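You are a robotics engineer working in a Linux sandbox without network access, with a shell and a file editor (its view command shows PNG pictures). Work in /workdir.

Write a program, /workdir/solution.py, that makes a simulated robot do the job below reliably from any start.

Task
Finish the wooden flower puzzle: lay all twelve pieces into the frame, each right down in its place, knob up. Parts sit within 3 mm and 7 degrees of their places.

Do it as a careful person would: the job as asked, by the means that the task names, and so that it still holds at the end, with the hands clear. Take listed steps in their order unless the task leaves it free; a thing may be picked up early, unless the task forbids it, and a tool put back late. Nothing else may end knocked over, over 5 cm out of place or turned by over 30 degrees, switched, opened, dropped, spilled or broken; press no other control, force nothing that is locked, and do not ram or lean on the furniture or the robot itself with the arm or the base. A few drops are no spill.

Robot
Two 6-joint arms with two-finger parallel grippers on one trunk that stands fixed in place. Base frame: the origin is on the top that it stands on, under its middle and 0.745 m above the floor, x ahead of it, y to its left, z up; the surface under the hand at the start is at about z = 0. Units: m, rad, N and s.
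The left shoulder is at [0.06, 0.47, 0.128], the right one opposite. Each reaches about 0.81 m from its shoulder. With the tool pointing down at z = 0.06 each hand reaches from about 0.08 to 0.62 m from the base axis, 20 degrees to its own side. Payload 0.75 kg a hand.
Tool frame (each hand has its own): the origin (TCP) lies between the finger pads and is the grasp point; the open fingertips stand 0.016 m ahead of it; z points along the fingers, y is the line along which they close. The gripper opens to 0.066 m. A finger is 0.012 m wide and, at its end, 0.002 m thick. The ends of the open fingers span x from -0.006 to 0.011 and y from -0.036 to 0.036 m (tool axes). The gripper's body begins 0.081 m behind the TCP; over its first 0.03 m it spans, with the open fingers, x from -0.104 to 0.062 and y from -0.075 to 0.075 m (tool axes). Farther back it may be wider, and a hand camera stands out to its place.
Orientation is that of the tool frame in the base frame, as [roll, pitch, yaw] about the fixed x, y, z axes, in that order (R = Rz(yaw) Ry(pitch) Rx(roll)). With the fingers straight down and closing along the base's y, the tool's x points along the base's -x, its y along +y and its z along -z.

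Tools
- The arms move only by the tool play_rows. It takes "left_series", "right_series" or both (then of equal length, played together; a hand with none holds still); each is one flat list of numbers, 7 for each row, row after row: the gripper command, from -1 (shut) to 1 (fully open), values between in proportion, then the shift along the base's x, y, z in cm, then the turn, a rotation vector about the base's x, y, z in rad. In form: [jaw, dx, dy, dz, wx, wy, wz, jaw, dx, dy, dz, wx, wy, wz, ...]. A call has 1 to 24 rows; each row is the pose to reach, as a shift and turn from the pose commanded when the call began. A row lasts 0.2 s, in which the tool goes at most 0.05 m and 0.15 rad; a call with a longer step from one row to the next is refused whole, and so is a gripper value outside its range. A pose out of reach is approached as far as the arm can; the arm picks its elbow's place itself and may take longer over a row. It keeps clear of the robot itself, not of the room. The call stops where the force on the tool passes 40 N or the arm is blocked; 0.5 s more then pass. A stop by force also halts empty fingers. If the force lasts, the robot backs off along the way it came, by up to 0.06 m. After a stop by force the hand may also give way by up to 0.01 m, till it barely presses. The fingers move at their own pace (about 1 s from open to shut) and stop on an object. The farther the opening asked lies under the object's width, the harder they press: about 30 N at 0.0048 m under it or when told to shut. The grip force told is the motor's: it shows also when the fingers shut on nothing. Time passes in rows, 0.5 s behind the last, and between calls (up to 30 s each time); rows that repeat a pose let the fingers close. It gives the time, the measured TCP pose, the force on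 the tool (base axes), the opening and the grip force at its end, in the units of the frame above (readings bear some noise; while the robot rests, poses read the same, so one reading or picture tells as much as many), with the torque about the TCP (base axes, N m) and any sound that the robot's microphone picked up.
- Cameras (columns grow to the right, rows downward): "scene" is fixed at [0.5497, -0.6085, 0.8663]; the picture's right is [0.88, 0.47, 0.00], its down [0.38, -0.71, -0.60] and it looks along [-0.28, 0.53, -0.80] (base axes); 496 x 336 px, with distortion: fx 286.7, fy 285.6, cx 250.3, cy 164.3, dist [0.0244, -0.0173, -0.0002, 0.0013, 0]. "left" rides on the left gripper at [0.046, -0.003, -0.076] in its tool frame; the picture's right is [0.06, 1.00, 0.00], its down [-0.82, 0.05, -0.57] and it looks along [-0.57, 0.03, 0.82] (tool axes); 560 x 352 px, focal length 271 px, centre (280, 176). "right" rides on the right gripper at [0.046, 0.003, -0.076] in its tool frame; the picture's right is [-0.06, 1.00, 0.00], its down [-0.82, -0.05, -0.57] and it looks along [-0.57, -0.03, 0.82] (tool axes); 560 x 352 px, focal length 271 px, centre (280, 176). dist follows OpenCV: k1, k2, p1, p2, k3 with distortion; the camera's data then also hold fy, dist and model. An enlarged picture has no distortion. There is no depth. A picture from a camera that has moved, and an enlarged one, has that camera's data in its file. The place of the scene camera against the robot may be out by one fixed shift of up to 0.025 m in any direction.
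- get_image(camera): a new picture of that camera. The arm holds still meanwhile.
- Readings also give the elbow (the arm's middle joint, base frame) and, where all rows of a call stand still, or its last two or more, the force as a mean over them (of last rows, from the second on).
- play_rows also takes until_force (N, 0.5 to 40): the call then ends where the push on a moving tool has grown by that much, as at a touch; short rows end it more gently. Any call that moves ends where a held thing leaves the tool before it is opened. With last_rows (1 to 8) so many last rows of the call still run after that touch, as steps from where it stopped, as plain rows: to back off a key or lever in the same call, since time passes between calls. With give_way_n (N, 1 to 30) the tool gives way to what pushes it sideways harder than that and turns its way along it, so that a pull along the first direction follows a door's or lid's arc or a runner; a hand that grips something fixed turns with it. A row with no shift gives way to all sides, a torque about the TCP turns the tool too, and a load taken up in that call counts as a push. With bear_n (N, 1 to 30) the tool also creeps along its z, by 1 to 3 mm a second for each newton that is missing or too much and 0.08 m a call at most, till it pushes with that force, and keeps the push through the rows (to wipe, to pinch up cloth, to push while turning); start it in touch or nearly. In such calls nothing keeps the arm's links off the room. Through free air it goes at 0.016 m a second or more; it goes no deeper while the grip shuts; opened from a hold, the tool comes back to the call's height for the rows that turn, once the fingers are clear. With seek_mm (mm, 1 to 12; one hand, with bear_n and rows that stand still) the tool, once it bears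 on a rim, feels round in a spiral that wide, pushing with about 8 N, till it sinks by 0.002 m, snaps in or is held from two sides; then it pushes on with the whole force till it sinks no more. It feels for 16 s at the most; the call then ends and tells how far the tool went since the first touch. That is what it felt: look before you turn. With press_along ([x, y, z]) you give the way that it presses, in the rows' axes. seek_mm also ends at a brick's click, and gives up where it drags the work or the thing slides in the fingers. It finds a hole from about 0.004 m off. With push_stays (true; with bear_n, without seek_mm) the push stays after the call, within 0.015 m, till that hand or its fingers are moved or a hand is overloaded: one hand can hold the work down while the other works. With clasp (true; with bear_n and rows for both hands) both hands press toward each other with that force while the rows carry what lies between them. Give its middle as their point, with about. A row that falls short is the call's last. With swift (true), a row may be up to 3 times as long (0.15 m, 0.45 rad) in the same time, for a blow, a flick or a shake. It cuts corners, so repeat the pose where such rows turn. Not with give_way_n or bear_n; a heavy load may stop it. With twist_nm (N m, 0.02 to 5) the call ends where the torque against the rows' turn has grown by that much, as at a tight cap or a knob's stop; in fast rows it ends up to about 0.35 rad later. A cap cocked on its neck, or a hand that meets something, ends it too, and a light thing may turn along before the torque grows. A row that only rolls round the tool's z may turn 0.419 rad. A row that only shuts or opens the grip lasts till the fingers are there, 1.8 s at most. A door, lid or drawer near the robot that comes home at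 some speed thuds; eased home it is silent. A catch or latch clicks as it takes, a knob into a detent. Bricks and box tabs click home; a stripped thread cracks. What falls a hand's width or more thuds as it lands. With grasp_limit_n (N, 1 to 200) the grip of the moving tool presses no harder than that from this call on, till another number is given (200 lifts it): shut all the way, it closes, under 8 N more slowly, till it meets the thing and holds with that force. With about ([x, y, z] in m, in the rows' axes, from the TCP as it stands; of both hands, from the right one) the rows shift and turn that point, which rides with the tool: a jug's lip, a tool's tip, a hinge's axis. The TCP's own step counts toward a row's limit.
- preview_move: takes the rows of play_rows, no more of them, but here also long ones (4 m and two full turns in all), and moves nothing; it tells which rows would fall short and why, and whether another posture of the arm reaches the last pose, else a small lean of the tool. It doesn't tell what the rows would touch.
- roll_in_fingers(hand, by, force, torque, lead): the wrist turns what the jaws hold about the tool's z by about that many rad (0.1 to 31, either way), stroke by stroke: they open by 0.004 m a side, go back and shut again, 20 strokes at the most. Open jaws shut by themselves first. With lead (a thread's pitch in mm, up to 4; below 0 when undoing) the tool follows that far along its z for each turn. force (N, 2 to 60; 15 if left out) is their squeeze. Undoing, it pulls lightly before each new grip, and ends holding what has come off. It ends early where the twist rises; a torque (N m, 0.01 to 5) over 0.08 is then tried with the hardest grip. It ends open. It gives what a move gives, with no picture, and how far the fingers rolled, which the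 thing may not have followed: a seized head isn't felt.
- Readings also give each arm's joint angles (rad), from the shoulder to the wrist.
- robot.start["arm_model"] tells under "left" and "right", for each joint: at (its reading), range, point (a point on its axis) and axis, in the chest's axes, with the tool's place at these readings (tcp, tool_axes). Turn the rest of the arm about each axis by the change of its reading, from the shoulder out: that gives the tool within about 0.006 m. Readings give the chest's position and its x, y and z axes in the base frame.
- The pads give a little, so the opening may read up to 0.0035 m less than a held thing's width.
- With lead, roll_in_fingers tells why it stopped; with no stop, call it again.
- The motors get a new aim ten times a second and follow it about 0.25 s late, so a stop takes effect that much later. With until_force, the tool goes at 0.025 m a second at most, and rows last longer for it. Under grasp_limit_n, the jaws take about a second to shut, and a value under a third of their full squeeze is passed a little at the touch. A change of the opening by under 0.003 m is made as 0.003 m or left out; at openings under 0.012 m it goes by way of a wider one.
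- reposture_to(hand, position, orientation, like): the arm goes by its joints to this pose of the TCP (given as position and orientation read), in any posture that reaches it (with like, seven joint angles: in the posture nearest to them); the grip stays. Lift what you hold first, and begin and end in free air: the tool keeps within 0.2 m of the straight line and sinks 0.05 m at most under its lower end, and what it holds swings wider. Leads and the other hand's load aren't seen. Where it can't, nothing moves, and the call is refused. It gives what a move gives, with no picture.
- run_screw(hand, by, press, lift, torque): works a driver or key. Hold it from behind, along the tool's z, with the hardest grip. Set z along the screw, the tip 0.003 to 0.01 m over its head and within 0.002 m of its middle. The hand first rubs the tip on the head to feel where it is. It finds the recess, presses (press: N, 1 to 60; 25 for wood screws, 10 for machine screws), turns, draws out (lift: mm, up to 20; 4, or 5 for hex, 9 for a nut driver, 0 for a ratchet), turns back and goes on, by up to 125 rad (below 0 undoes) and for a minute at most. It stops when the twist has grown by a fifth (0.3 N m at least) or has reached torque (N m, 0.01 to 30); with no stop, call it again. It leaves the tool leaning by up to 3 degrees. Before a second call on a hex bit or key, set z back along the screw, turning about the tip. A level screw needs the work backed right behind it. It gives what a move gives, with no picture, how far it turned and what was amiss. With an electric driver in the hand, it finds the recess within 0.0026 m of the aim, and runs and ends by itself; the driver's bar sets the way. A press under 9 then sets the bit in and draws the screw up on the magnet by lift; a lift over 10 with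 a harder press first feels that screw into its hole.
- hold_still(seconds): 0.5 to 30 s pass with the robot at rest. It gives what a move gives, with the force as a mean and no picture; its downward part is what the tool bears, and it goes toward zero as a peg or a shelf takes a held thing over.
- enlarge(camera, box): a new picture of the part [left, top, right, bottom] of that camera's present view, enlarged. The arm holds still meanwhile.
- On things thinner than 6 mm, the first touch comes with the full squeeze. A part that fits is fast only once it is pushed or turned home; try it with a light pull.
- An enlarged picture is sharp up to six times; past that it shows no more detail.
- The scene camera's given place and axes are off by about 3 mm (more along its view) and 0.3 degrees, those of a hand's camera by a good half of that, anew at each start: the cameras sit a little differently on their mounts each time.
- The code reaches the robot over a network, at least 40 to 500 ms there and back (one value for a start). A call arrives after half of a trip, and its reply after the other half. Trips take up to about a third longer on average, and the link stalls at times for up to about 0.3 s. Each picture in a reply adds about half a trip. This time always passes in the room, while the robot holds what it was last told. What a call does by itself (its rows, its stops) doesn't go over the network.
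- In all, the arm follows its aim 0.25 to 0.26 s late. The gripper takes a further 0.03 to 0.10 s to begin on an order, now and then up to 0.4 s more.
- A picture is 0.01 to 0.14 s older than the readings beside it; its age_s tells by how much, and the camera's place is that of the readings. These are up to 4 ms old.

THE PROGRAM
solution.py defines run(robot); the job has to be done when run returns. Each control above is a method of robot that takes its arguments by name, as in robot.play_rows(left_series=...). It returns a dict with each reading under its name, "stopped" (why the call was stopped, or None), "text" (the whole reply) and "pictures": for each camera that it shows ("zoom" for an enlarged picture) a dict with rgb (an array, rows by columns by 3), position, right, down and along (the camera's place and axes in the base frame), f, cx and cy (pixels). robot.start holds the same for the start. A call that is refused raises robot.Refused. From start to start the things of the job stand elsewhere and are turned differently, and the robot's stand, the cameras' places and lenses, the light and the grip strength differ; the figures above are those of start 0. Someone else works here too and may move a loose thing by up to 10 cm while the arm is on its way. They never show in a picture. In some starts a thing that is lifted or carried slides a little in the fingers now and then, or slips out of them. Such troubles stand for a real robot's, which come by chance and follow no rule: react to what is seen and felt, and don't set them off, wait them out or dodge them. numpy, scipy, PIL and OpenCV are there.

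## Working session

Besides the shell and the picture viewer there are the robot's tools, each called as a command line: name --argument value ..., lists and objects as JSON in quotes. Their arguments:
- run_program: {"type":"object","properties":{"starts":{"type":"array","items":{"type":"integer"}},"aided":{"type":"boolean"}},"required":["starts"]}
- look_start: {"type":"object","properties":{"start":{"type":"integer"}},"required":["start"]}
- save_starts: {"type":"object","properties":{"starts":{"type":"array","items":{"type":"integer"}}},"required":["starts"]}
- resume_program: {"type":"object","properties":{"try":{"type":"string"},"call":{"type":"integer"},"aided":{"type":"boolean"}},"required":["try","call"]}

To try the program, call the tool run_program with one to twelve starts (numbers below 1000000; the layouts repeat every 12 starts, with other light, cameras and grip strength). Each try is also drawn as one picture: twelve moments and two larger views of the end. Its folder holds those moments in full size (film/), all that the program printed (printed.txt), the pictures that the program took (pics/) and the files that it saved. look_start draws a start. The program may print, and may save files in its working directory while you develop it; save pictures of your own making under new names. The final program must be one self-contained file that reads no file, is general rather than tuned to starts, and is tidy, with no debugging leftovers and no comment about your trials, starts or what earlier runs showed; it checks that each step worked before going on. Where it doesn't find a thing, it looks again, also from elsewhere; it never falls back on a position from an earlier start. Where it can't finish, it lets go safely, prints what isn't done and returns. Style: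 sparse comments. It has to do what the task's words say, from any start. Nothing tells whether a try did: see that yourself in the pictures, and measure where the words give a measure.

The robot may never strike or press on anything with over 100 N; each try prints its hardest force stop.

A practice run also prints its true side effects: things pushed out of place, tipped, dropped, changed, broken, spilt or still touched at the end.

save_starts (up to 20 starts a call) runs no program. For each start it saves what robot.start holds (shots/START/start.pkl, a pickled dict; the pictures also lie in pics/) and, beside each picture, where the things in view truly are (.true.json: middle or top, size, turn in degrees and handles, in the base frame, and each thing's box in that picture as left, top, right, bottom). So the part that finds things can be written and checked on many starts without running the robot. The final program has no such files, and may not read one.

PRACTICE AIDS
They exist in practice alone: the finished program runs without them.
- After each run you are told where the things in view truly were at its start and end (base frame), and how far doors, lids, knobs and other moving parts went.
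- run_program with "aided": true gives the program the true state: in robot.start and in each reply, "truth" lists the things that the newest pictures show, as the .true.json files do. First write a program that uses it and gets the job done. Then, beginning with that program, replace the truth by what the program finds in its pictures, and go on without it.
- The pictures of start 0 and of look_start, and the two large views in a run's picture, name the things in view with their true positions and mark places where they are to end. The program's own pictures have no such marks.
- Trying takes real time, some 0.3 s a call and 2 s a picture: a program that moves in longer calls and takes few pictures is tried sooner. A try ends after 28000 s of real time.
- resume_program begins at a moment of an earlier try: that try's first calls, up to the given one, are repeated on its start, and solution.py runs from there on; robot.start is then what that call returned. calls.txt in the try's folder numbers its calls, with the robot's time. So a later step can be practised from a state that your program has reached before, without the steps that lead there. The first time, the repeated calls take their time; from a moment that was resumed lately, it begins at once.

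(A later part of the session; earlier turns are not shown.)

```bash
cd /workdir && cat src/d_pieces.py src/e_arm.py
```

```text
# ---------------------------------------------------------------- finding the pieces


@cache
def face_edges(kind, sunk, held=False):
    """The print on a piece. Round a sunk piece, the gap widens the dark line."""
    paint = PAINT[kind.paint]
    points, normals = walk(kind.line, 1.5 + kind.radius / 60, margin=0.6)
    half = LINE_WIDTH / 2 * normals
    outer = points + half + 0.3 * sunk * normals
    parts = [Edges(lift(points - half), lift(outer), normals, paint, LINE, AROUND, plain=sunk or held, weight=1 - sunk / 2)]
    parts += [stroke(*walk(mark, 3, False), LINE_WIDTH, paint, LINE) for mark in kind.marks]
    for dot in kind.dots:
        normals = unit(np.array([dot, outward(dot)]))
        parts.append(stroke(np.array([dot, dot]), normals, 2.2, paint, LINE))
    return Edges.join(parts)


def behind_knob(points, eye, margin=0.7):
    """Which points the knob hides from the eye, in the piece's axes."""
    rays = eye - points
    top = np.clip((KNOB_HEIGHT - points[:, 2]) / np.maximum(rays[:, 2], 1), 0, 1)
    s = np.clip(-(points[:, :2] * rays[:, :2]).sum(1) / np.maximum((rays[:, :2] ** 2).sum(1), 1e-9), 0, top)
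    return np.linalg.norm(points[:, :2] + s[:, None] * rays[:, :2], axis=1) < KNOB_RADIUS + margin


def knob_edges(kind, eye, beyond):
    """The silhouette of the knob's head against the paint, and against the colour beyond the piece."""
    away, round_top = np.degrees(np.arctan2(-eye[1], -eye[0])), np.linspace(-90, 90, 13)
    far, near = polar(1.0, away + round_top), polar(1.0, away + np.linspace(105, 255, 6))
    steep = np.arctan2(np.hypot(*eye[:2]), eye[2]) * np.cos(np.radians(round_top))[:, None]
    top = np.c_[far * (KNOB_RADIUS - KNOB_ROUNDING * (1 - np.cos(steep))), KNOB_HEIGHT - KNOB_ROUNDING * (1 - np.sin(steep))]
    sides = np.array([(*far[k] * KNOB_RADIUS, z) for k in (0, -1) for z in (10, 13, 16)])
    points, normals = np.r_[top, lift(near * KNOB_RADIUS, KNOB_NECK), sides], np.r_[far, near, unit(sides[:, :2])]
    tangents = np.r_[lift(-outward(normals[:-len(sides)])), np.tile((0, 0, 1), (len(sides), 1))]
    behind = eye + (points - eye) * eye[2] / np.maximum(eye[2] - points[:, 2:], 1)
    ground = np.where(depth_in(kind.line, behind)[:, None] > 0, PAINT[kind.paint], beyond)
    return Edges(points, points, normals, KNOB, ground, ground, tangent=tangents)


@cache
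def piece_edges(kind, sunk=False, knob=True, held=False):
    face = face_edges(kind, sunk, held)
    beyond = (PINK + CREAM) / 2 if sunk and kind is not MIDDLE else PAINT[kind.paint]

    def model(eye):
        visible = face.only(~behind_knob(face.first, eye))
        return Edges.join([visible, knob_edges(kind, eye, beyond)]) if knob else visible
    return model


TINT = {'green': np.array([-1.0, 1.3, -0.3]), 'yellow': np.array([0.2, 0.6, -0.8]), 'orange': np.array([1.0, -0.3, -0.7]),
        'brown': np.array([1.0, -1.0, -0.3])}


def scan(view, kind, point, reach):
    """Level poses near a point at which the kind's printed lines fit the picture, best first."""
    reach, half = int(reach), int(reach + kind.radius + 3)
    x, y = np.meshgrid(*[np.arange(-half, half + 1.0)] * 2)
    X = apply(inv(view.camera), point + np.stack([x, y, 0 * x], -1))
    where = view.pixels(X)
    patch = sample(view.blurred(max(0.3, round(0.6 * view.f / X[half, half, 2], 1))), where)
    free = cv2.erode(sample(view.free, where, True), np.ones((3, 3), 'u1'))
    light, tint = patch[..., :2].mean(2), cv2.GaussianBlur(patch @ TINT[kind.paint].astype('f4'), (0, 0), 1.0)
    xx, xy, yy = (cv2.Sobel(light, -1, *order) / 4 for order in ((2, 0), (1, 1), (0, 2)))
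    dx, dy = (cv2.Sobel(tint, -1, *order) / 8 for order in ((1, 0), (0, 1)))
    c, s = polar(1.0, np.arange(16) * 22.5).T[..., None, None].astype('f4')
    ridge = np.tanh(np.maximum(c * c * xx + 2 * c * s * xy + s * s * yy, 0) / 0.15)
    border = np.tanh(np.maximum(-c * dx - s * dy, 0) / 0.06)
    windows = sliding_window_view(np.r_[0.5 * (ridge + border), ridge] * free, (2 * reach + 1,) * 2, (1, 2))
    parts = [walk(kind.line, kind.radius / 12)] + [walk(mark, kind.radius / 12, False) for mark in kind.marks]
    points, normals = (np.concatenate(p) for p in zip(*parts))
    layer, facing = 16 * (np.arange(len(points)) >= len(parts[0][0])), np.arctan2(normals[:, 1], normals[:, 0])
    found = []
    for yaw in np.arange(0, 2 * np.pi / kind.symmetry, 1.8 / kind.radius):
        u, v = np.rint(put(flat(0, 0, yaw), points)).astype(int).T + half - reach
        scores = windows[layer + np.rint((facing + yaw) * 8 / np.pi).astype(int) % 16, v, u].mean(0)
        row, column = np.unravel_index(scores.argmax(), scores.shape)
        found.append((scores.max(), flat(point[0] + column - reach, point[1] + row - reach, yaw, point[2])))
    return sorted(found, key=lambda item: -item[0])


def fit_piece(view, kind, guess, sunk, reach=3.0, spread=(6, 6, 4, 0.2, 0.2, 0.2)):
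    """Fits the face, then the knob too, from several tilts. The reach is in mm."""
    scale, whole = view.f / apply(inv(view.camera), guess[:3, 3])[2], piece_edges(kind, sunk)
    face = fit([view], piece_edges(kind, sunk, knob=False), guess, narrowing(reach * scale), spread)
    best = fit([view], whole, face.T, narrowing(2 * scale), spread, prior=guess)
    for tip in polar(0.28, np.arange(0, 360, 60)):
        if 0.2 < best.score < 0.55:
            start = levelled(face.T, face.T[2, 3]) @ pose(turn=(*tip, 0))
            best = best_of([best, fit([view], whole, start, narrowing(reach * scale), spread)])
    return best


def fit_in_recess(view, kind, guess):
    """Fits a piece that may lie flat in its recess or lean on the rim."""
    scale, whole = view.f / apply(inv(view.camera), guess[:3, 3])[2], piece_edges(kind, True)
    leaning = [guess @ pose((0, 0, 2.5), (*tip, 0)) for tip in polar(0.14, np.arange(0, 360, 60))]
    reach, sigma, spread = 5 * scale, max(0.8, round(0.3 * scale, 1)), (6, 6, 4, 0.2, 0.2, 0.2)
    fits = [fit([view], whole, T, narrowing(2 * scale), spread) for T in slide(view, whole, [raised(guess, 5)] + leaning, reach, sigma)[:3]]
    for T in slide(view, whole, [guess], reach, sigma):
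        lying = fit([view], whole, levelled(T, guess[2, 3]), narrowing(2 * scale), (2, 2, 0.02, 1e-3, 1e-3, 0.05))
        fits.append(fit([view], whole, lying.T, narrowing(scale), spread))
    return best_of(fits)


def fit_in_fingers(view, kind, guess, tool):
    """Fits a held piece; if it isn't near the guess, also where it may have slipped to."""
    face, scale, spread = piece_edges(kind, knob=False, held=True), view.f / 105, (3, 3, 3, 0.04, 0.04, 0.1)
    grip = pose((0, 0, GRIP_HEIGHT))
    fits = [fit([view], face, guess, narrowing(3 * scale), spread)]
    for drops, tips, turn, reach in (((-2, 0, 2), (0,), 0.04, 3), ((-9, -6, -3, 0, 3), (-0.15, 0, 0.15), 0.25, 5)):
        guesses = [guess @ grip @ pose((0, 0, drop), tip * guess[:3, :3].T @ tool[:3, 1] + (0, 0, yaw)) @ inv(grip)
                   for drop, tip, yaw in product(drops, tips, np.linspace(-turn, turn, 3 if reach < 4 else 9))]
        starts = slide(view, face, guesses, reach * scale, round(reach * scale / 14, 1))[:reach]
        fits += [fit([view], face, T, narrowing(reach * scale / 3), spread, T if reach > 4 else guess) for T in starts]
        best = best_of(f for f in fits if np.all(np.abs(apply(inv(tool) @ f.T, (0, 0, GRIP_HEIGHT)) - PAD) < (7, 3.5, 13)))
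        if best.score > 0.42:
            break
    return best


def search_piece(view, kind, point, sunk, reach=14.0, tries=3):
    """The best fit of a kind at any turn, with its knob near a point."""
    found, starts = scan(view, kind, point, reach), []
    for score, T in found:
        apart = all(abs(wrap(yaw_of(T) - yaw_of(S), 2 * np.pi / kind.symmetry)) * kind.radius > 7 for S in starts)
        if apart and score > max(0.12, 0.8 * found[0][0]) and len(starts) < tries:
            starts.append(T)
    return best_of(fit_piece(view, kind, T, sunk) for T in starts)


def paint_spots(view):
    """Where patches of the pieces' paints, of about their size, lie on the table."""
    r, g, b = cv2.split(view.blurred(1.0))
    around = cv2.medianBlur(np.ascontiguousarray(view.rgb[..., 1]), 41)
    masks = {'green': (g - r > 0.07) & (g - b > 0.15),
             'yellow': (g - b - 1.2 * (r - g) > 0.32) & (g - r < 0.05),
             'orange': (r - g > 0.15) & (r - b > 0.62) & (g - b < 3.2 * (r - g)),
             'brown': (r - g > 0.19) & (g - b > 0.1) & (r - b < 0.85) & (g < np.log(around + 20.0) - 0.12)}
    for paint, mask in masks.items():
        mask = cv2.morphologyEx(mask * view.free, cv2.MORPH_OPEN, np.ones((3, 3), 'u1'))
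        mask = cv2.morphologyEx(mask, cv2.MORPH_CLOSE, np.ones((7, 7), 'u1'))
        for contour in cv2.findContours(mask, cv2.RETR_EXTERNAL, cv2.CHAIN_APPROX_NONE)[0]:
            ground = view.on_plane(contour[:, 0], BOARD_HEIGHT + THICKNESS)
            shape = cv2.moments(ground[:, :2].astype('f4'))
            if 200 < shape['m00'] < 4500:
                yield paint, np.array([shape['m10'] / shape['m00'], shape['m01'] / shape['m00'], ground[0, 2]])


# ---------------------------------------------------------------- the arms

JOINTS = [0, 1, 3, 4, 5, 6]
FRICTION = np.array([4, 13, 9, 3, 4.5, 3.5]) * 1e-3
OPEN = 66.0
DOWN = pose(turn=(0, np.pi, 0))


def hand_pose(point, yaw, lean=0.0):
    """The tool pointing down at a point; its camera looks along yaw, and a lean tips the fingers that way too."""
    return pose(point, (0, 0, yaw)) @ pose(turn=(0, -lean, 0)) @ DOWN


def camera_pose(picture):
    T = np.eye(4)
    T[:3, :3] = Rotation.from_matrix(np.array([picture[k] for k in ('right', 'down', 'along')]).T).as_matrix()
    T[:3, 3] = 1000 * np.array(picture['position'])
    return T


def angle_about(axis, u, v):
    return np.arctan2(axis @ np.cross(u, v), u @ v - (u @ axis) * (v @ axis))


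class Arm:
    """Poses are true ones: the joints stand `offset` from their readings, and the readings trail the command by
    `sag` plus friction."""

    def __init__(self, robot, side):
        self.robot, self.side = robot, side
        self.sign = 1 if side == 'left' else -1
        model = robot.start['arm_model'][side]
        chest = pose(1000 * np.array(robot.start['chest position']))
        self.at, self.limits = np.array(model['at'])[JOINTS], np.array(model['range'])[JOINTS]
        self.points = apply(chest, 1000 * np.array(model['point'])[JOINTS])
        self.axes = unit(np.array(model['axis'])[JOINTS])
        self.home = chest @ pose(1000 * np.array(model['tcp']), Rotation.from_matrix(np.array(model['tool_axes']).T).as_rotvec())
        self.offset, self.sag = np.zeros(6), np.zeros(6)
        self.read(robot.start)
        self.command, self.jaw = self.q.copy(), OPEN
        self.first_picture = robot.start['pictures'][side]
        self.read_mount = inv(self.fk(self.q)) @ camera_pose(self.first_picture)
        self.mount, self.sightings, self.attempts = self.read_mount, [], []

    def fk(self, q, jacobian=False):
        T, axes, points = np.eye(4), [], []
        for axis, point, angle in zip(self.axes, self.points, q - self.at):
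            axes.append(T[:3, :3] @ axis)
            points.append(T[:3, :3] @ point + T[:3, 3])
            link = pose(turn=axis * angle)
            link[:3, 3] = point - link[:3, :3] @ point
            T = T @ link
        T = T @ self.home
        return (T, np.r_[np.cross(axes, T[:3, 3] - np.array(points)).T, np.transpose(axes)]) if jacobian else T

    def polish(self, T, q, rounds=2):
        for _ in range(rounds):
            now, J = self.fk(q, True)
            q = q + np.linalg.solve(J, difference(T, now))
        return q

    def ik(self, T):
        """Joint angles with the elbow up and the wrist bent down, or None."""
        shoulder, elbow, wrist = self.points[[1, 2, 4]]
        axes, G = self.axes, T @ inv(self.home)
        target = apply(G, wrist) - shoulder
        upper, fore = elbow - shoulder, wrist - elbow
        cosine = (target @ target - upper @ upper - fore @ fore) / (2 * np.linalg.norm(upper) * np.linalg.norm(fore))
        if abs(cosine) > 0.995:
            return None
        d = np.zeros(6)
        d[2] = np.arccos(cosine) - angle_about(axes[2], upper, fore)
        d[0] = angle_about(axes[0], wrist - shoulder, target)
        R = pose(turn=axes[0] * d[0])[:3, :3]
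        bend = pose(turn=axes[2] * d[2])[:3, :3]
        d[1] = angle_about(axes[1], upper + bend @ fore, R.T @ target)
        rest = (R @ pose(turn=axes[1] * d[1])[:3, :3] @ bend).T @ G[:3, :3]
        d[3] = angle_about(axes[3], axes[5], rest @ axes[5])
        rest = pose(turn=-axes[3] * d[3])[:3, :3] @ rest
        d[4] = angle_about(axes[4], axes[5], rest @ axes[5])
        rest = pose(turn=-axes[4] * d[4])[:3, :3] @ rest
        d[5] = angle_about(axes[5], axes[4], rest @ axes[4])
        return self.polish(T, wrap(self.at + d), 1)

    def joints_for(self, T, margin=0.03):
        """The readings at which the tool is truly at T, or None if that is out of reach."""
        q = self.ik(T)
        if q is None:
            return None
        q = q - self.offset
        q[5] = wrap(q[5])
        within = np.all((q > self.limits[:, 0] + margin) & (q < self.limits[:, 1] - margin))
        return q if within and 0.4 + margin < q[2] < 2.75 and abs(q[3]) < 1.3 and q[4] > 0.3 else None

    def read(self, reply):
        T = pose(1000 * np.array(reply[self.side + '_position']),
                 Rotation.from_euler('xyz', reply[self.side + '_orientation']).as_rotvec())
        self.q = self.polish(T, np.array(reply[self.side + '_joint angles'])[JOINTS])
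        self.opening = 1000 * reply[self.side + '_gripper_width']
        self.upward_force = reply[self.side + '_wrist_force'][2]

    @property
    def tool(self):
        return self.fk(self.q + self.offset)

    def bearing(self, T):
        x, y = T[:2, 3] - self.points[1, :2]
        return np.arctan2(y, x)

    def play(self, commands):
        """Plays joint commands as rows."""
        for first in range(0, len(commands), 20):
            rows, start = [], self.fk(self.command)
            for q in commands[first:first + 20]:
                step = difference(self.fk(q), start)
                rows += [2 * self.jaw / OPEN - 1, *(step[:3] / 10), *step[3:]]
            try:
                reply = self.robot.play_rows(**{self.side + '_series': [float(v) for v in rows]})
            except self.robot.Refused as refusal:
                raise Setback(f'a move was refused: {refusal}')
            self.read(reply)
            self.command = np.array(q)
            if reply['stopped'] or 'out of reach' in reply['text']:
                self.command = self.q + self.sag
                raise Setback(f'a move was cut short: {reply["stopped"] or "out of reach"}')

    def drive(self, path):
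        """Follows a path of readings, leading each moving joint by its friction."""
        before, commands = self.q, []
        for a, b in zip([before] + path, path):
            heading = np.sign(b - a) * (np.abs(b - a) > 1e-3)
            commands.append(b + self.sag + heading * FRICTION)
        self.play(self.bridged(commands))
        lag = self.command - self.q
        moved = (np.abs(self.q - before) > 0.004) & (heading != 0)
        self.sag = np.where(moved, 0.3 * self.sag + 0.7 * (lag - heading * FRICTION), self.sag)
        self.sag = np.clip(self.sag, lag - 1.3 * FRICTION, lag + 1.3 * FRICTION)

    def bridged(self, commands):
        out, last = [], self.command
        for q in commands:
            step = difference(self.fk(q), self.fk(last))
            count = int(max(np.linalg.norm(step[:3]) / 46, np.linalg.norm(step[3:]) / 0.14)) + 1
            out += [last + (q - last) * k / count for k in range(1, count + 1)]
            last = q
        return out

    def line(self, start, end, pace=35.0):
        """Readings along a straight line of the tool, which turns as the joints do."""
        A, B = self.fk(start), self.fk(end)
        turning = sum(np.linalg.norm(rotvec(self.fk(start + (end - start) * (k + 0.25)) @ inv(self.fk(start + (end - start) * k))))
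                      for k in np.arange(0, 1, 0.25))
        count = int(max(np.linalg.norm(B[:3, 3] - A[:3, 3]) / pace, turning / 0.13)) + 1
        path = []
        for k in np.arange(1, count + 1) / count:
            q = start + (end - start) * k
            T = self.fk(q)
            T[:3, 3] = A[:3, 3] + (B[:3, 3] - A[:3, 3]) * k
            straight = self.polish(T, q, 3)
            path.append(straight if np.abs(straight - q).max() < 0.8 and 0.35 < straight[2] < 2.8 else q)
        return path

    def move(self, *poses, pace=35.0):
        path = [self.q]
        for T in poses:
            q = self.joints_for(T, 0.0)
            if q is None:
                raise Setback('a pose is out of reach')
            path += self.line(path[-1], q, pace)
        self.drive(path[1:] + path[-1:])

    def rise(self, height):
        for share in (1.0, 0.6, 0.3):
            if self.joints_for(raised(self.tool, share * height), 0.0) is not None:
                return self.move(raised(self.tool, share * height), pace=12)

    def settle(self, T, within):
        """Corrects the pose by the readings."""
        for _ in range(4):
            error, q = difference(T, self.tool), self.joints_for(T, 0.0)
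            if q is not None and (np.linalg.norm(error[:3]) > within or np.linalg.norm(error[3:]) > 0.015 * within):
                self.drive(self.line(self.q, q))

    def nudge(self, shift, turn=(0, 0, 0)):
        """Adds a small shift and turn to the command."""
        self.play(self.bridged([self.command + np.linalg.solve(self.fk(self.command, True)[1], np.r_[shift, turn])]))

    def swivel(self, shifts):
        """Takes the tool through small shifts in x, y and yaw, by the wrist alone."""
        wrist = self.fk(self.command, True)[1][[0, 1, 5], 3:]
        self.play(self.bridged([self.command + np.r_[0, 0, 0, np.linalg.solve(wrist, shift)] for shift in shifts]))

    def grip(self, opening):
        self.jaw = opening
        self.play([self.command])

    @property
    def holds_knob(self):
        return self.jaw == 0 and 7 < self.opening < 15

    def look(self, box=None):
        reply = self.robot.get_image(camera=self.side) if box is None else self.robot.enlarge(camera=self.side, box=box)
        picture = reply['pictures'][self.side if box is None else 'zoom']
        self.q = self.polish(camera_pose(picture) @ inv(self.read_mount), self.q)
        return View(picture, self.tool @ self.mount, self.mount, self.opening)

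    def sight(self):
        """The camera's whole field from here, without a picture."""
        return View(self.first_picture, self.tool @ self.mount, self.mount, self.opening)


def calibrate(arms, frame):
    """Fits joint offsets, camera mounts and the frame's place to the arms' sightings of it.
    Returns that place and the largest misfit."""
    def misfit(x):
        where, errors = flat(*x[24:], FRAME_HEIGHT), []
        for arm, own in zip(arms, x[:24].reshape(2, 12)):
            to_tool = inv(arm.read_mount @ pose(own[6:9], own[9:]))
            errors += [difference(where @ camera @ to_tool, arm.fk(q + own[:6])) for q, camera in arm.sightings]
        return np.r_[(np.array(errors) / [0.4, 0.4, 0.4, 0.002, 0.002, 0.002]).ravel(), (x - start) / spread]

    start = np.r_[np.zeros(24), frame[:2, 3], yaw_of(frame)]
    spread = np.r_[[0.03, 0.01, 0.01, 0.06, 0.04, 0.08, 1.5, 1.5, 1.5, 0.003, 0.003, 0.003] * 2, 50, 50, 0.3]
    solved = least_squares(misfit, start, x_scale=spread, loss='soft_l1')
    for arm, own in zip(arms, solved.x[:24].reshape(2, 12)):
        arm.offset, arm.mount = own[:6], arm.read_mount @ pose(own[6:9], own[9:])
    return flat(*solved.x[24:], FRAME_HEIGHT), 0.4 * np.abs(solved.fun[:-len(start)]).max()
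```

```bash
cd /workdir && cat src/f_scene.py src/g_plan.py
```

```text
# ---------------------------------------------------------------- what lies where


class Piece:
    """A loose piece; trust says how well it was seen."""

    def __init__(self, kind, T, trust):
        self.kind, self.T, self.trust = kind, T, trust


class Slot:
    """A place in the frame. `filled` is the pose, in frame axes, of the piece seated in it."""

    def __init__(self, kind, place):
        self.kind, self.place, self.filled, self.checked, self.tries = kind, place, None, False, 0

    def misfit(self, T):
        """How far a piece at T, in frame axes, is from lying right down in this place. Under 1 it does."""
        off = inv(self.place) @ T
        turned, heights = wrap(yaw_of(off), 2 * np.pi / self.kind.symmetry), apply(off, lift(self.kind.outline))[:, 2]
        return max(np.hypot(*off[:2, 3]) / 2.4, abs(turned) / 0.09, np.abs(heights).max() / 2.2)


def knob_points(margin=0.0):
    ring = polar(KNOB_RADIUS + margin, np.arange(0, 360, 45))
    return np.r_[lift(ring), lift(ring, KNOB_HEIGHT)]


def body_points(kind, margin=0.0):
    outline = shrunk(kind.outline, -margin)
    return np.r_[lift(outline), lift(outline, -THICKNESS)]


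def border(kind, T, step=2.0):
    """Points along the outline of a piece at T."""
    return put(T, np.r_[kind.outline, walk(kind.outline, step)[0]])


def trust_in(kind, found):
    """A fit's score, less for a piece that shows only in part."""
    whole = len(piece_edges(kind)(np.array([0, 0, 300.0])).first)
    return found.score * min(1.0, 0.15 + found.count / whole)


def identify(view, paint, point, sunk, reach=0.0):
    """The kind of that paint that fits best near a point, and its fit."""
    fits = [(kind, search_piece(view, kind, point, sunk, max(reach, 0.6 * kind.radius), 2)) for kind in KINDS if kind.paint == paint]
    return max(fits, key=lambda item: trust_in(*item))


def box_round(view, points):
    """A box for enlarge that takes in these points, at most sixfold."""
    pixels = np.clip(view.pixels(apply(inv(view.camera), points)), 0, (560, 352))
    low, high = pixels.min(0), pixels.max(0)
    half = np.array([280, 176]) * np.clip(((high - low) / (560, 352)).max(), 1 / 6, 1)
    middle = np.clip((low + high) / 2, half, (560, 352) - half)
    return [int(v) for v in np.r_[middle - half, middle + half].round()]


def box_round_piece(view, kind, T):
    return box_round(view, apply(T, np.r_[body_points(kind, 5), knob_points()]))


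class Scene:
    def __init__(self):
        self.frame, self.loose, self.dismissed = None, [], []
        self.slots = [Slot(kind, place) for kind in KINDS for place in kind.places]

    def filled(self):
        return [slot for slot in self.slots if slot.filled is not None]

    def unchecked(self):
        return [slot for slot in self.filled() if not slot.checked]

    def empty(self, kind=None):
        return [slot for slot in self.slots if slot.filled is None and kind in (None, slot.kind)]

    def neighbours(self, slot):
        flower = (PETAL, MIDDLE)
        return [other for other in self.filled()
                if other is not slot and slot.kind in flower and other.kind in flower and distance(other.place, slot.place) < 40]

    def doubt_neighbours(self, T):
        for slot in self.filled():
            slot.checked &= distance(self.frame @ slot.filled, T) > 45

    def over_frame(self, T):
        return depth_in(FRAME_OUTLINE, apply(inv(self.frame), [T[:3, 3]]))[0] > 0

    def leads(self, kind):
        """The best sightings of a kind, as many as there are places left for it."""
        return sorted((p for p in self.loose if p.kind is kind), key=lambda p: -p.trust)[:len(self.empty(kind))]

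    def credible(self, but=None):
        return [piece for kind in KINDS for piece in self.leads(kind) if piece.trust > 0.45 and piece is not but]

    def on_frame(self):
        return [piece for piece in self.credible() if self.over_frame(piece.T)]

    def move_frame(self, T):
        for piece in self.on_frame():
            piece.T = T @ inv(self.frame) @ piece.T
        self.frame = T

    def edges(self):
        """The frame's edges that still show, and the lines on the checked pieces in it."""
        keep = np.ones(len(FRAME_EDGES.first), bool)
        for slot in self.filled():
            keep &= depth_in(put(slot.filled, slot.kind.outline), FRAME_EDGES.first) < -2.5
        return Edges.join([FRAME_EDGES.only(keep)] + [face_edges(s.kind, True).moved(s.filled) for s in self.slots if s.checked])

    def masked(self, view, frame, pieces=(), but=None):
        """The view without the knobs in the frame, and without some loose pieces."""
        free, to_camera = view.free.copy(), inv(view.camera)
        for slot in self.filled():
            if slot is not but:
                view.hide(free, apply(to_camera @ frame @ slot.filled, knob_points(1)), 0)
        for piece in pieces:
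            for points in (body_points(piece.kind, 1), knob_points(1)):
                view.hide(free, apply(to_camera @ piece.T, points), 0)
        return view.but(free=free)

    def track(self, views, held=None):
        """Updates the frame's pose, as these views from one spot have it. False if it isn't near where it was."""
        view, edges, guesses = views[0], self.edges(), [self.frame]
        pieces = self.on_frame() + [held] * (held is not None)
        if len(views) == 1:
            farther = refit_frame(self.masked(view, self.frame, pieces), edges, self.frame, 44).T
            guesses += [] if farther is None else [levelled(farther, FRAME_HEIGHT)]
        stages, spread = narrowing(3 * view.f / (view.camera[2, 3] - FRAME_HEIGHT)), (3, 3, 2, 0.006, 0.006, 0.01)
        found = best_of(fit([self.masked(v, T, pieces) for v in views], edges, T, stages, spread, levelled(T, FRAME_HEIGHT))
                        for T in guesses)
        note('track', len(views), round(found.score, 2), found.count, difference(found.T, self.frame) * K)
        if found.count < 40 or found.score < 0.3 + 4 / found.count:
            return False
        self.move_frame(found.T)
        return True

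    def is_seated(self, T):
        """Whether a sighting is that of a piece in a filled slot."""
        return any(distance(self.frame @ s.filled, T) < 10 for s in self.filled())

    def record(self, kind, T, trust):
        """Adds a sighting of a loose piece, in place of weaker ones at that spot."""
        if self.is_seated(T):
            return
        trust *= 0.7 ** sum(distance(other, T) < 30 for other in self.dismissed)
        rivals = [p for p in self.loose if distance(p.T, T) < (40 if p.kind is kind is STALK else 22)]
        if trust > 0.3 and all(p.trust < trust for p in rivals):
            self.loose = [p for p in self.loose if p not in rivals] + [Piece(kind, T, trust)]

    def spot_pieces(self, view):
        for paint, point in paint_spots(view):
            near = -50 < point[0] < 700 and abs(point[1]) < 750 and np.linalg.norm(point - view.camera[:3, 3]) < 520
            if not near or all(slot.kind.paint != paint for slot in self.empty()):
                continue
            sunk = self.over_frame(pose(point))
            if sunk:
                point = view.on_plane(view.pixels(apply(inv(view.camera), point)), FRAME_HEIGHT + 4)[0]
            if all(distance(pose(point), self.frame @ s.filled) > 0.5 * s.kind.radius for s in self.filled()):
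                kind, found = identify(view, paint, point, sunk)
                if found.T is not None:
                    self.record(kind, found.T, trust_in(kind, found))

    def aim(self, slot):
        """The pose over a slot with the most room all round, and that room."""
        points = border(slot.kind, np.eye(4))
        recess = RECESSES[min(KINDS.index(slot.kind), len(RECESSES) - 1)]
        others = [put(other.filled, other.kind.outline) for other in self.neighbours(slot)]

        def shifted(x):
            return slot.place @ flat(x[0], x[1], x[2] / slot.kind.radius)

        def room(x):
            at = put(shifted(x), points)
            return min([depth_in(recess, at).min()] + [-depth_in(other, at).max() for other in others])

        best = minimize(lambda x: 0.15 * np.linalg.norm(x * (1, 1, 2)) - min(room(x), 1.1), np.zeros(3), method='Nelder-Mead',
                        options={'initial_simplex': np.r_[np.zeros((1, 3)), -0.5 * np.eye(3)], 'xatol': 0.03, 'fatol': 0.01})
        return shifted(best.x), room(best.x)

    def intruder(self, slot):
        """The neighbour that reaches farthest into a slot."""
        return max(self.neighbours(slot), key=lambda s: depth_in(put(s.filled, s.kind.outline), border(slot.kind, slot.place)).max())

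    def covering(self, piece, slot):
        """Another loose piece that lies over a slot."""
        outline = put(self.frame @ slot.place, slot.kind.outline)
        return next((p for p in self.credible(piece) if depth_in(outline, border(p.kind, p.T)).max() > 0.3), None)

    def seat(self, slot, T):
        slot.filled, slot.checked = levelled(T, slot.place[2, 3]), True
        outline = put(self.frame @ T, slot.kind.outline)
        self.loose = [p for p in self.loose if p.trust == 1 or depth_in(outline, [p.T[:2, 3]])[0] < 0]

    def unseat(self, slot):
        T, slot.filled, slot.checked = self.frame @ slot.filled, None, False
        self.loose.append(Piece(slot.kind, T, 1.0))

    def obstacles(self, but=None):
        """Knobs and the frame's rim, as points (x, y, z, radius)."""
        knobs = [p.T for p in self.credible(but)] + [self.frame @ s.filled for s in self.filled()]
        rim = apply(self.frame, lift(walk(FRAME_OUTLINE, 8)[0]))
        return np.array([(*apply(T, (0, 0, KNOB_HEIGHT)), KNOB_RADIUS) for T in knobs] + [(*p, 0) for p in rim])


# ---------------------------------------------------------------- choosing arms and grasps

PICK_OPENING, RELEASE_OPENING, HOVER_HEIGHT, TRAVEL_HEIGHT = 36.0, 24.0, 45.0, 95.0
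TURNS, LEANS = np.array([(turn, lean) for turn in np.radians(np.arange(0, 360, 15))
                         for lean in (0, 0.12, -0.12, 0.24, -0.24, 0.36, -0.36, 0.5, -0.5)]).T
GRASPS = [hand_pose((0, 0, GRIP_HEIGHT), turn, lean) @ pose(-PAD) for turn, lean in zip(TURNS, LEANS)]
HAND_BODY = np.array([(x, y, -85) for x in (-104, -20, 80) for y in (-75, 0, 75)], float)
HANDOVER, FORBIDDEN = 1.2, 50.0


def aloft(T):
    return raised(T, TRAVEL_HEIGHT - T[2, 3])


def nearness(arm, T):
    """How far the hand comes into the room kept round the arm's foot, round the post at the origin and over the knobs."""
    foot, body = 212 - np.linalg.norm(apply(T, (0, 0, -60)) - arm.points[1] * (1, 1, 0)), apply(T, HAND_BODY)
    return max(0, foot, 0.3 * (70 - np.linalg.norm(body[:, :2], axis=1).min()), 2 * (58 - body[:, 2].min()))


def strain(arm, T):
    """A cost for working at a tool pose. It grows toward the arm's limits, and with each earlier attempt there."""
    cost = 2 * tilt_of(T @ DOWN) ** 2 + 0.1 * nearness(arm, T)
    for S in (raised(T, HOVER_HEIGHT), T):
        q = arm.joints_for(S, 0.05)
        if q is None:
            return FORBIDDEN
        room = np.minimum(q - arm.limits[:, 0], arm.limits[:, 1] - q)
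        cost += 4 * max(0, 0.9 - q[2]) ** 2 + 20 * (np.maximum(0.2 - room, 0) ** 2).sum()
    earlier = [np.linalg.norm(rotvec(T @ inv(S))) for S in arm.attempts if distance(S, T) < 15]
    return cost + sum(0.1 + 0.3 * np.exp(-(angle / 0.4) ** 2) for angle in earlier)


def crowding(T, opening, obstacles):
    """How deep obstacles come into the room that the fingers need."""
    x, y, z = apply(inv(T), obstacles[:, :3]).T
    up, radius = 18.5 - z, obstacles[:, 3]
    depth = np.minimum(9 + 0.2 * up + radius - np.abs(x - PAD[0]), opening / 2 + 5 + 0.55 * up + radius - np.abs(y))
    return np.minimum(depth, up).max(initial=0)


def grasp_costs(arm, T, opening, obstacles, grasps=GRASPS):
    """The cost of each grasp of a piece that lies at T."""
    if np.linalg.norm(T[:2, 3] - arm.points[1, :2]) > 720:
        return np.full(len(grasps), FORBIDDEN)
    return np.array([strain(arm, T @ G) + 0.3 * crowding(T @ G, opening, obstacles) for G in grasps])


class Planner:
    """Weighs the ways of getting pieces into slots, as things lie now."""

    def __init__(self, arms, scene):
        self.arms, self.scene, self.known = arms, scene, {}

    def picking(self, arm, piece):
        if (arm, piece) not in self.known:
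            self.known[arm, piece] = grasp_costs(arm, piece.T, PICK_OPENING, self.scene.obstacles(piece))
        return self.known[arm, piece]

    def placing(self, arm, slot):
        if (arm, slot) not in self.known:
            T, obstacles = self.scene.frame @ slot.place, self.scene.obstacles()
            obstacles = obstacles[np.hypot(*(obstacles[:, :2] - T[:2, 3]).T) > 18]
            costs = np.maximum(*(grasp_costs(arm, S, RELEASE_OPENING, obstacles) for S in (T, T @ slot.kind.entry)))
            in_sight = np.array([apply(slot.place @ G, (35, 0, 0)) for G in GRASPS])
            costs += 0.006 * np.maximum(0, 45 - depth_in(FRAME_OUTLINE, in_sight))
            costs += 0.4 * np.cos(TURNS) ** 2 * (slot.kind is STALK)
            costs += 0.25 * np.sin(yaw_of(T) + TURNS - arm.bearing(T)) ** 2
            self.known[arm, slot] = costs
        return self.known[arm, slot]

    def direct(self, arm, piece, slot):
        """The cost of each grasp with which one arm does it all, and the turn in the slot that goes with it."""
        step = len(GRASPS) // slot.kind.symmetry
        placing = np.array([np.roll(self.placing(arm, slot), -k * step) for k in range(slot.kind.symmetry)])
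        return self.picking(arm, piece) + placing.min(0), placing.argmin(0) * 2 * np.pi / slot.kind.symmetry

    def route(self, piece, slot):
        """The cost, the arm that picks, and the arm that goes on after a stop on the way, if there is one."""
        routes = [(self.direct(arm, piece, slot)[0].min(), arm, None) for arm in self.arms]
        routes += [(self.picking(first, piece).min() + self.placing(second, slot).min() + HANDOVER, first, second)
                   for first in self.arms for second in self.arms]
        return min(routes, key=lambda route: route[0])

    def pairs(self, kind):
        """Pairs the sighted pieces of a kind with its empty slots, most pressing first."""
        scene = self.scene
        pieces, slots = scene.leads(kind), scene.empty(kind)
        costs = np.array([[self.route(p, s)[0] - (distance(p.T, scene.frame @ s.place) < 15) for s in slots] for p in pieces])
        rows, columns = linear_sum_assignment(costs.reshape(len(pieces), len(slots)))

        def order(pair):
            piece, slot = pair
            hardness = min(self.placing(arm, slot).min() for arm in self.arms)
            return not scene.over_frame(piece.T), len(scene.neighbours(slot)) != 1, -hardness
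        return sorted(((pieces[r], slots[c]) for r, c in zip(rows, columns) if costs[r, c] < FORBIDDEN - 2), key=order)

    def rest_spots(self, piece):
        """Level poses for a piece on free, solid parts of the frame's face, or else on the table beside it."""
        scene, kind = self.scene, piece.kind
        taken = [put(scene.frame @ s.place, s.kind.outline) for s in scene.slots]
        taken += [put(p.T, p.kind.outline) for p in scene.credible(piece)]
        world = np.stack(np.meshgrid(np.arange(110, 520, 12.0), np.arange(-156, 157, 12.0)), -1).reshape(-1, 2)
        local = put(inv(scene.frame), world)
        inside = depth_in(FRAME_OUTLINE, local)
        solid = (inside > 16) & np.all([depth_in(recess, local) < -16 for recess in RECESSES], 0)
        beside = (inside < -kind.radius - 8) & (np.abs(world[:, 1]) < 100)
        far = np.max([np.linalg.norm(world - arm.points[1, :2], axis=1) for arm in self.arms], 0) + 30 * beside
        for k in [k for k in np.argsort(far) if solid[k] or beside[k]][:40]:
            poses = [flat(*world[k], yaw, THICKNESS + FRAME_HEIGHT * solid[k]) for yaw in np.radians(np.arange(0, 360, 30))]
            yield [T for T in poses if all(depth_in(outline, border(kind, T, 8)).max() < -4 for outline in taken)]

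    def stopover(self, piece, slot, first, second):
        """The cost, the first arm's grasp and the pose of the best rest on the way."""
        picking, placing = self.picking(first, piece), self.placing(second, slot)
        ins, outs = np.argsort(picking)[:24], np.argsort(placing)[:12]
        obstacles, best, count = self.scene.obstacles(piece), (FORBIDDEN, None, None), 0
        for poses in self.rest_spots(piece):
            for T in poses:
                down = picking[ins] + grasp_costs(first, T, RELEASE_OPENING, obstacles, [GRASPS[k] for k in ins])
                on = placing[outs] + grasp_costs(second, T, PICK_OPENING, obstacles, [GRASPS[k] for k in outs])
                best = min(best, (down.min() + on.min(), ins[down.argmin()], T), key=lambda option: option[0])
                count += 1
            if count > 40 and best[1] is not None:
                break
        return best
```

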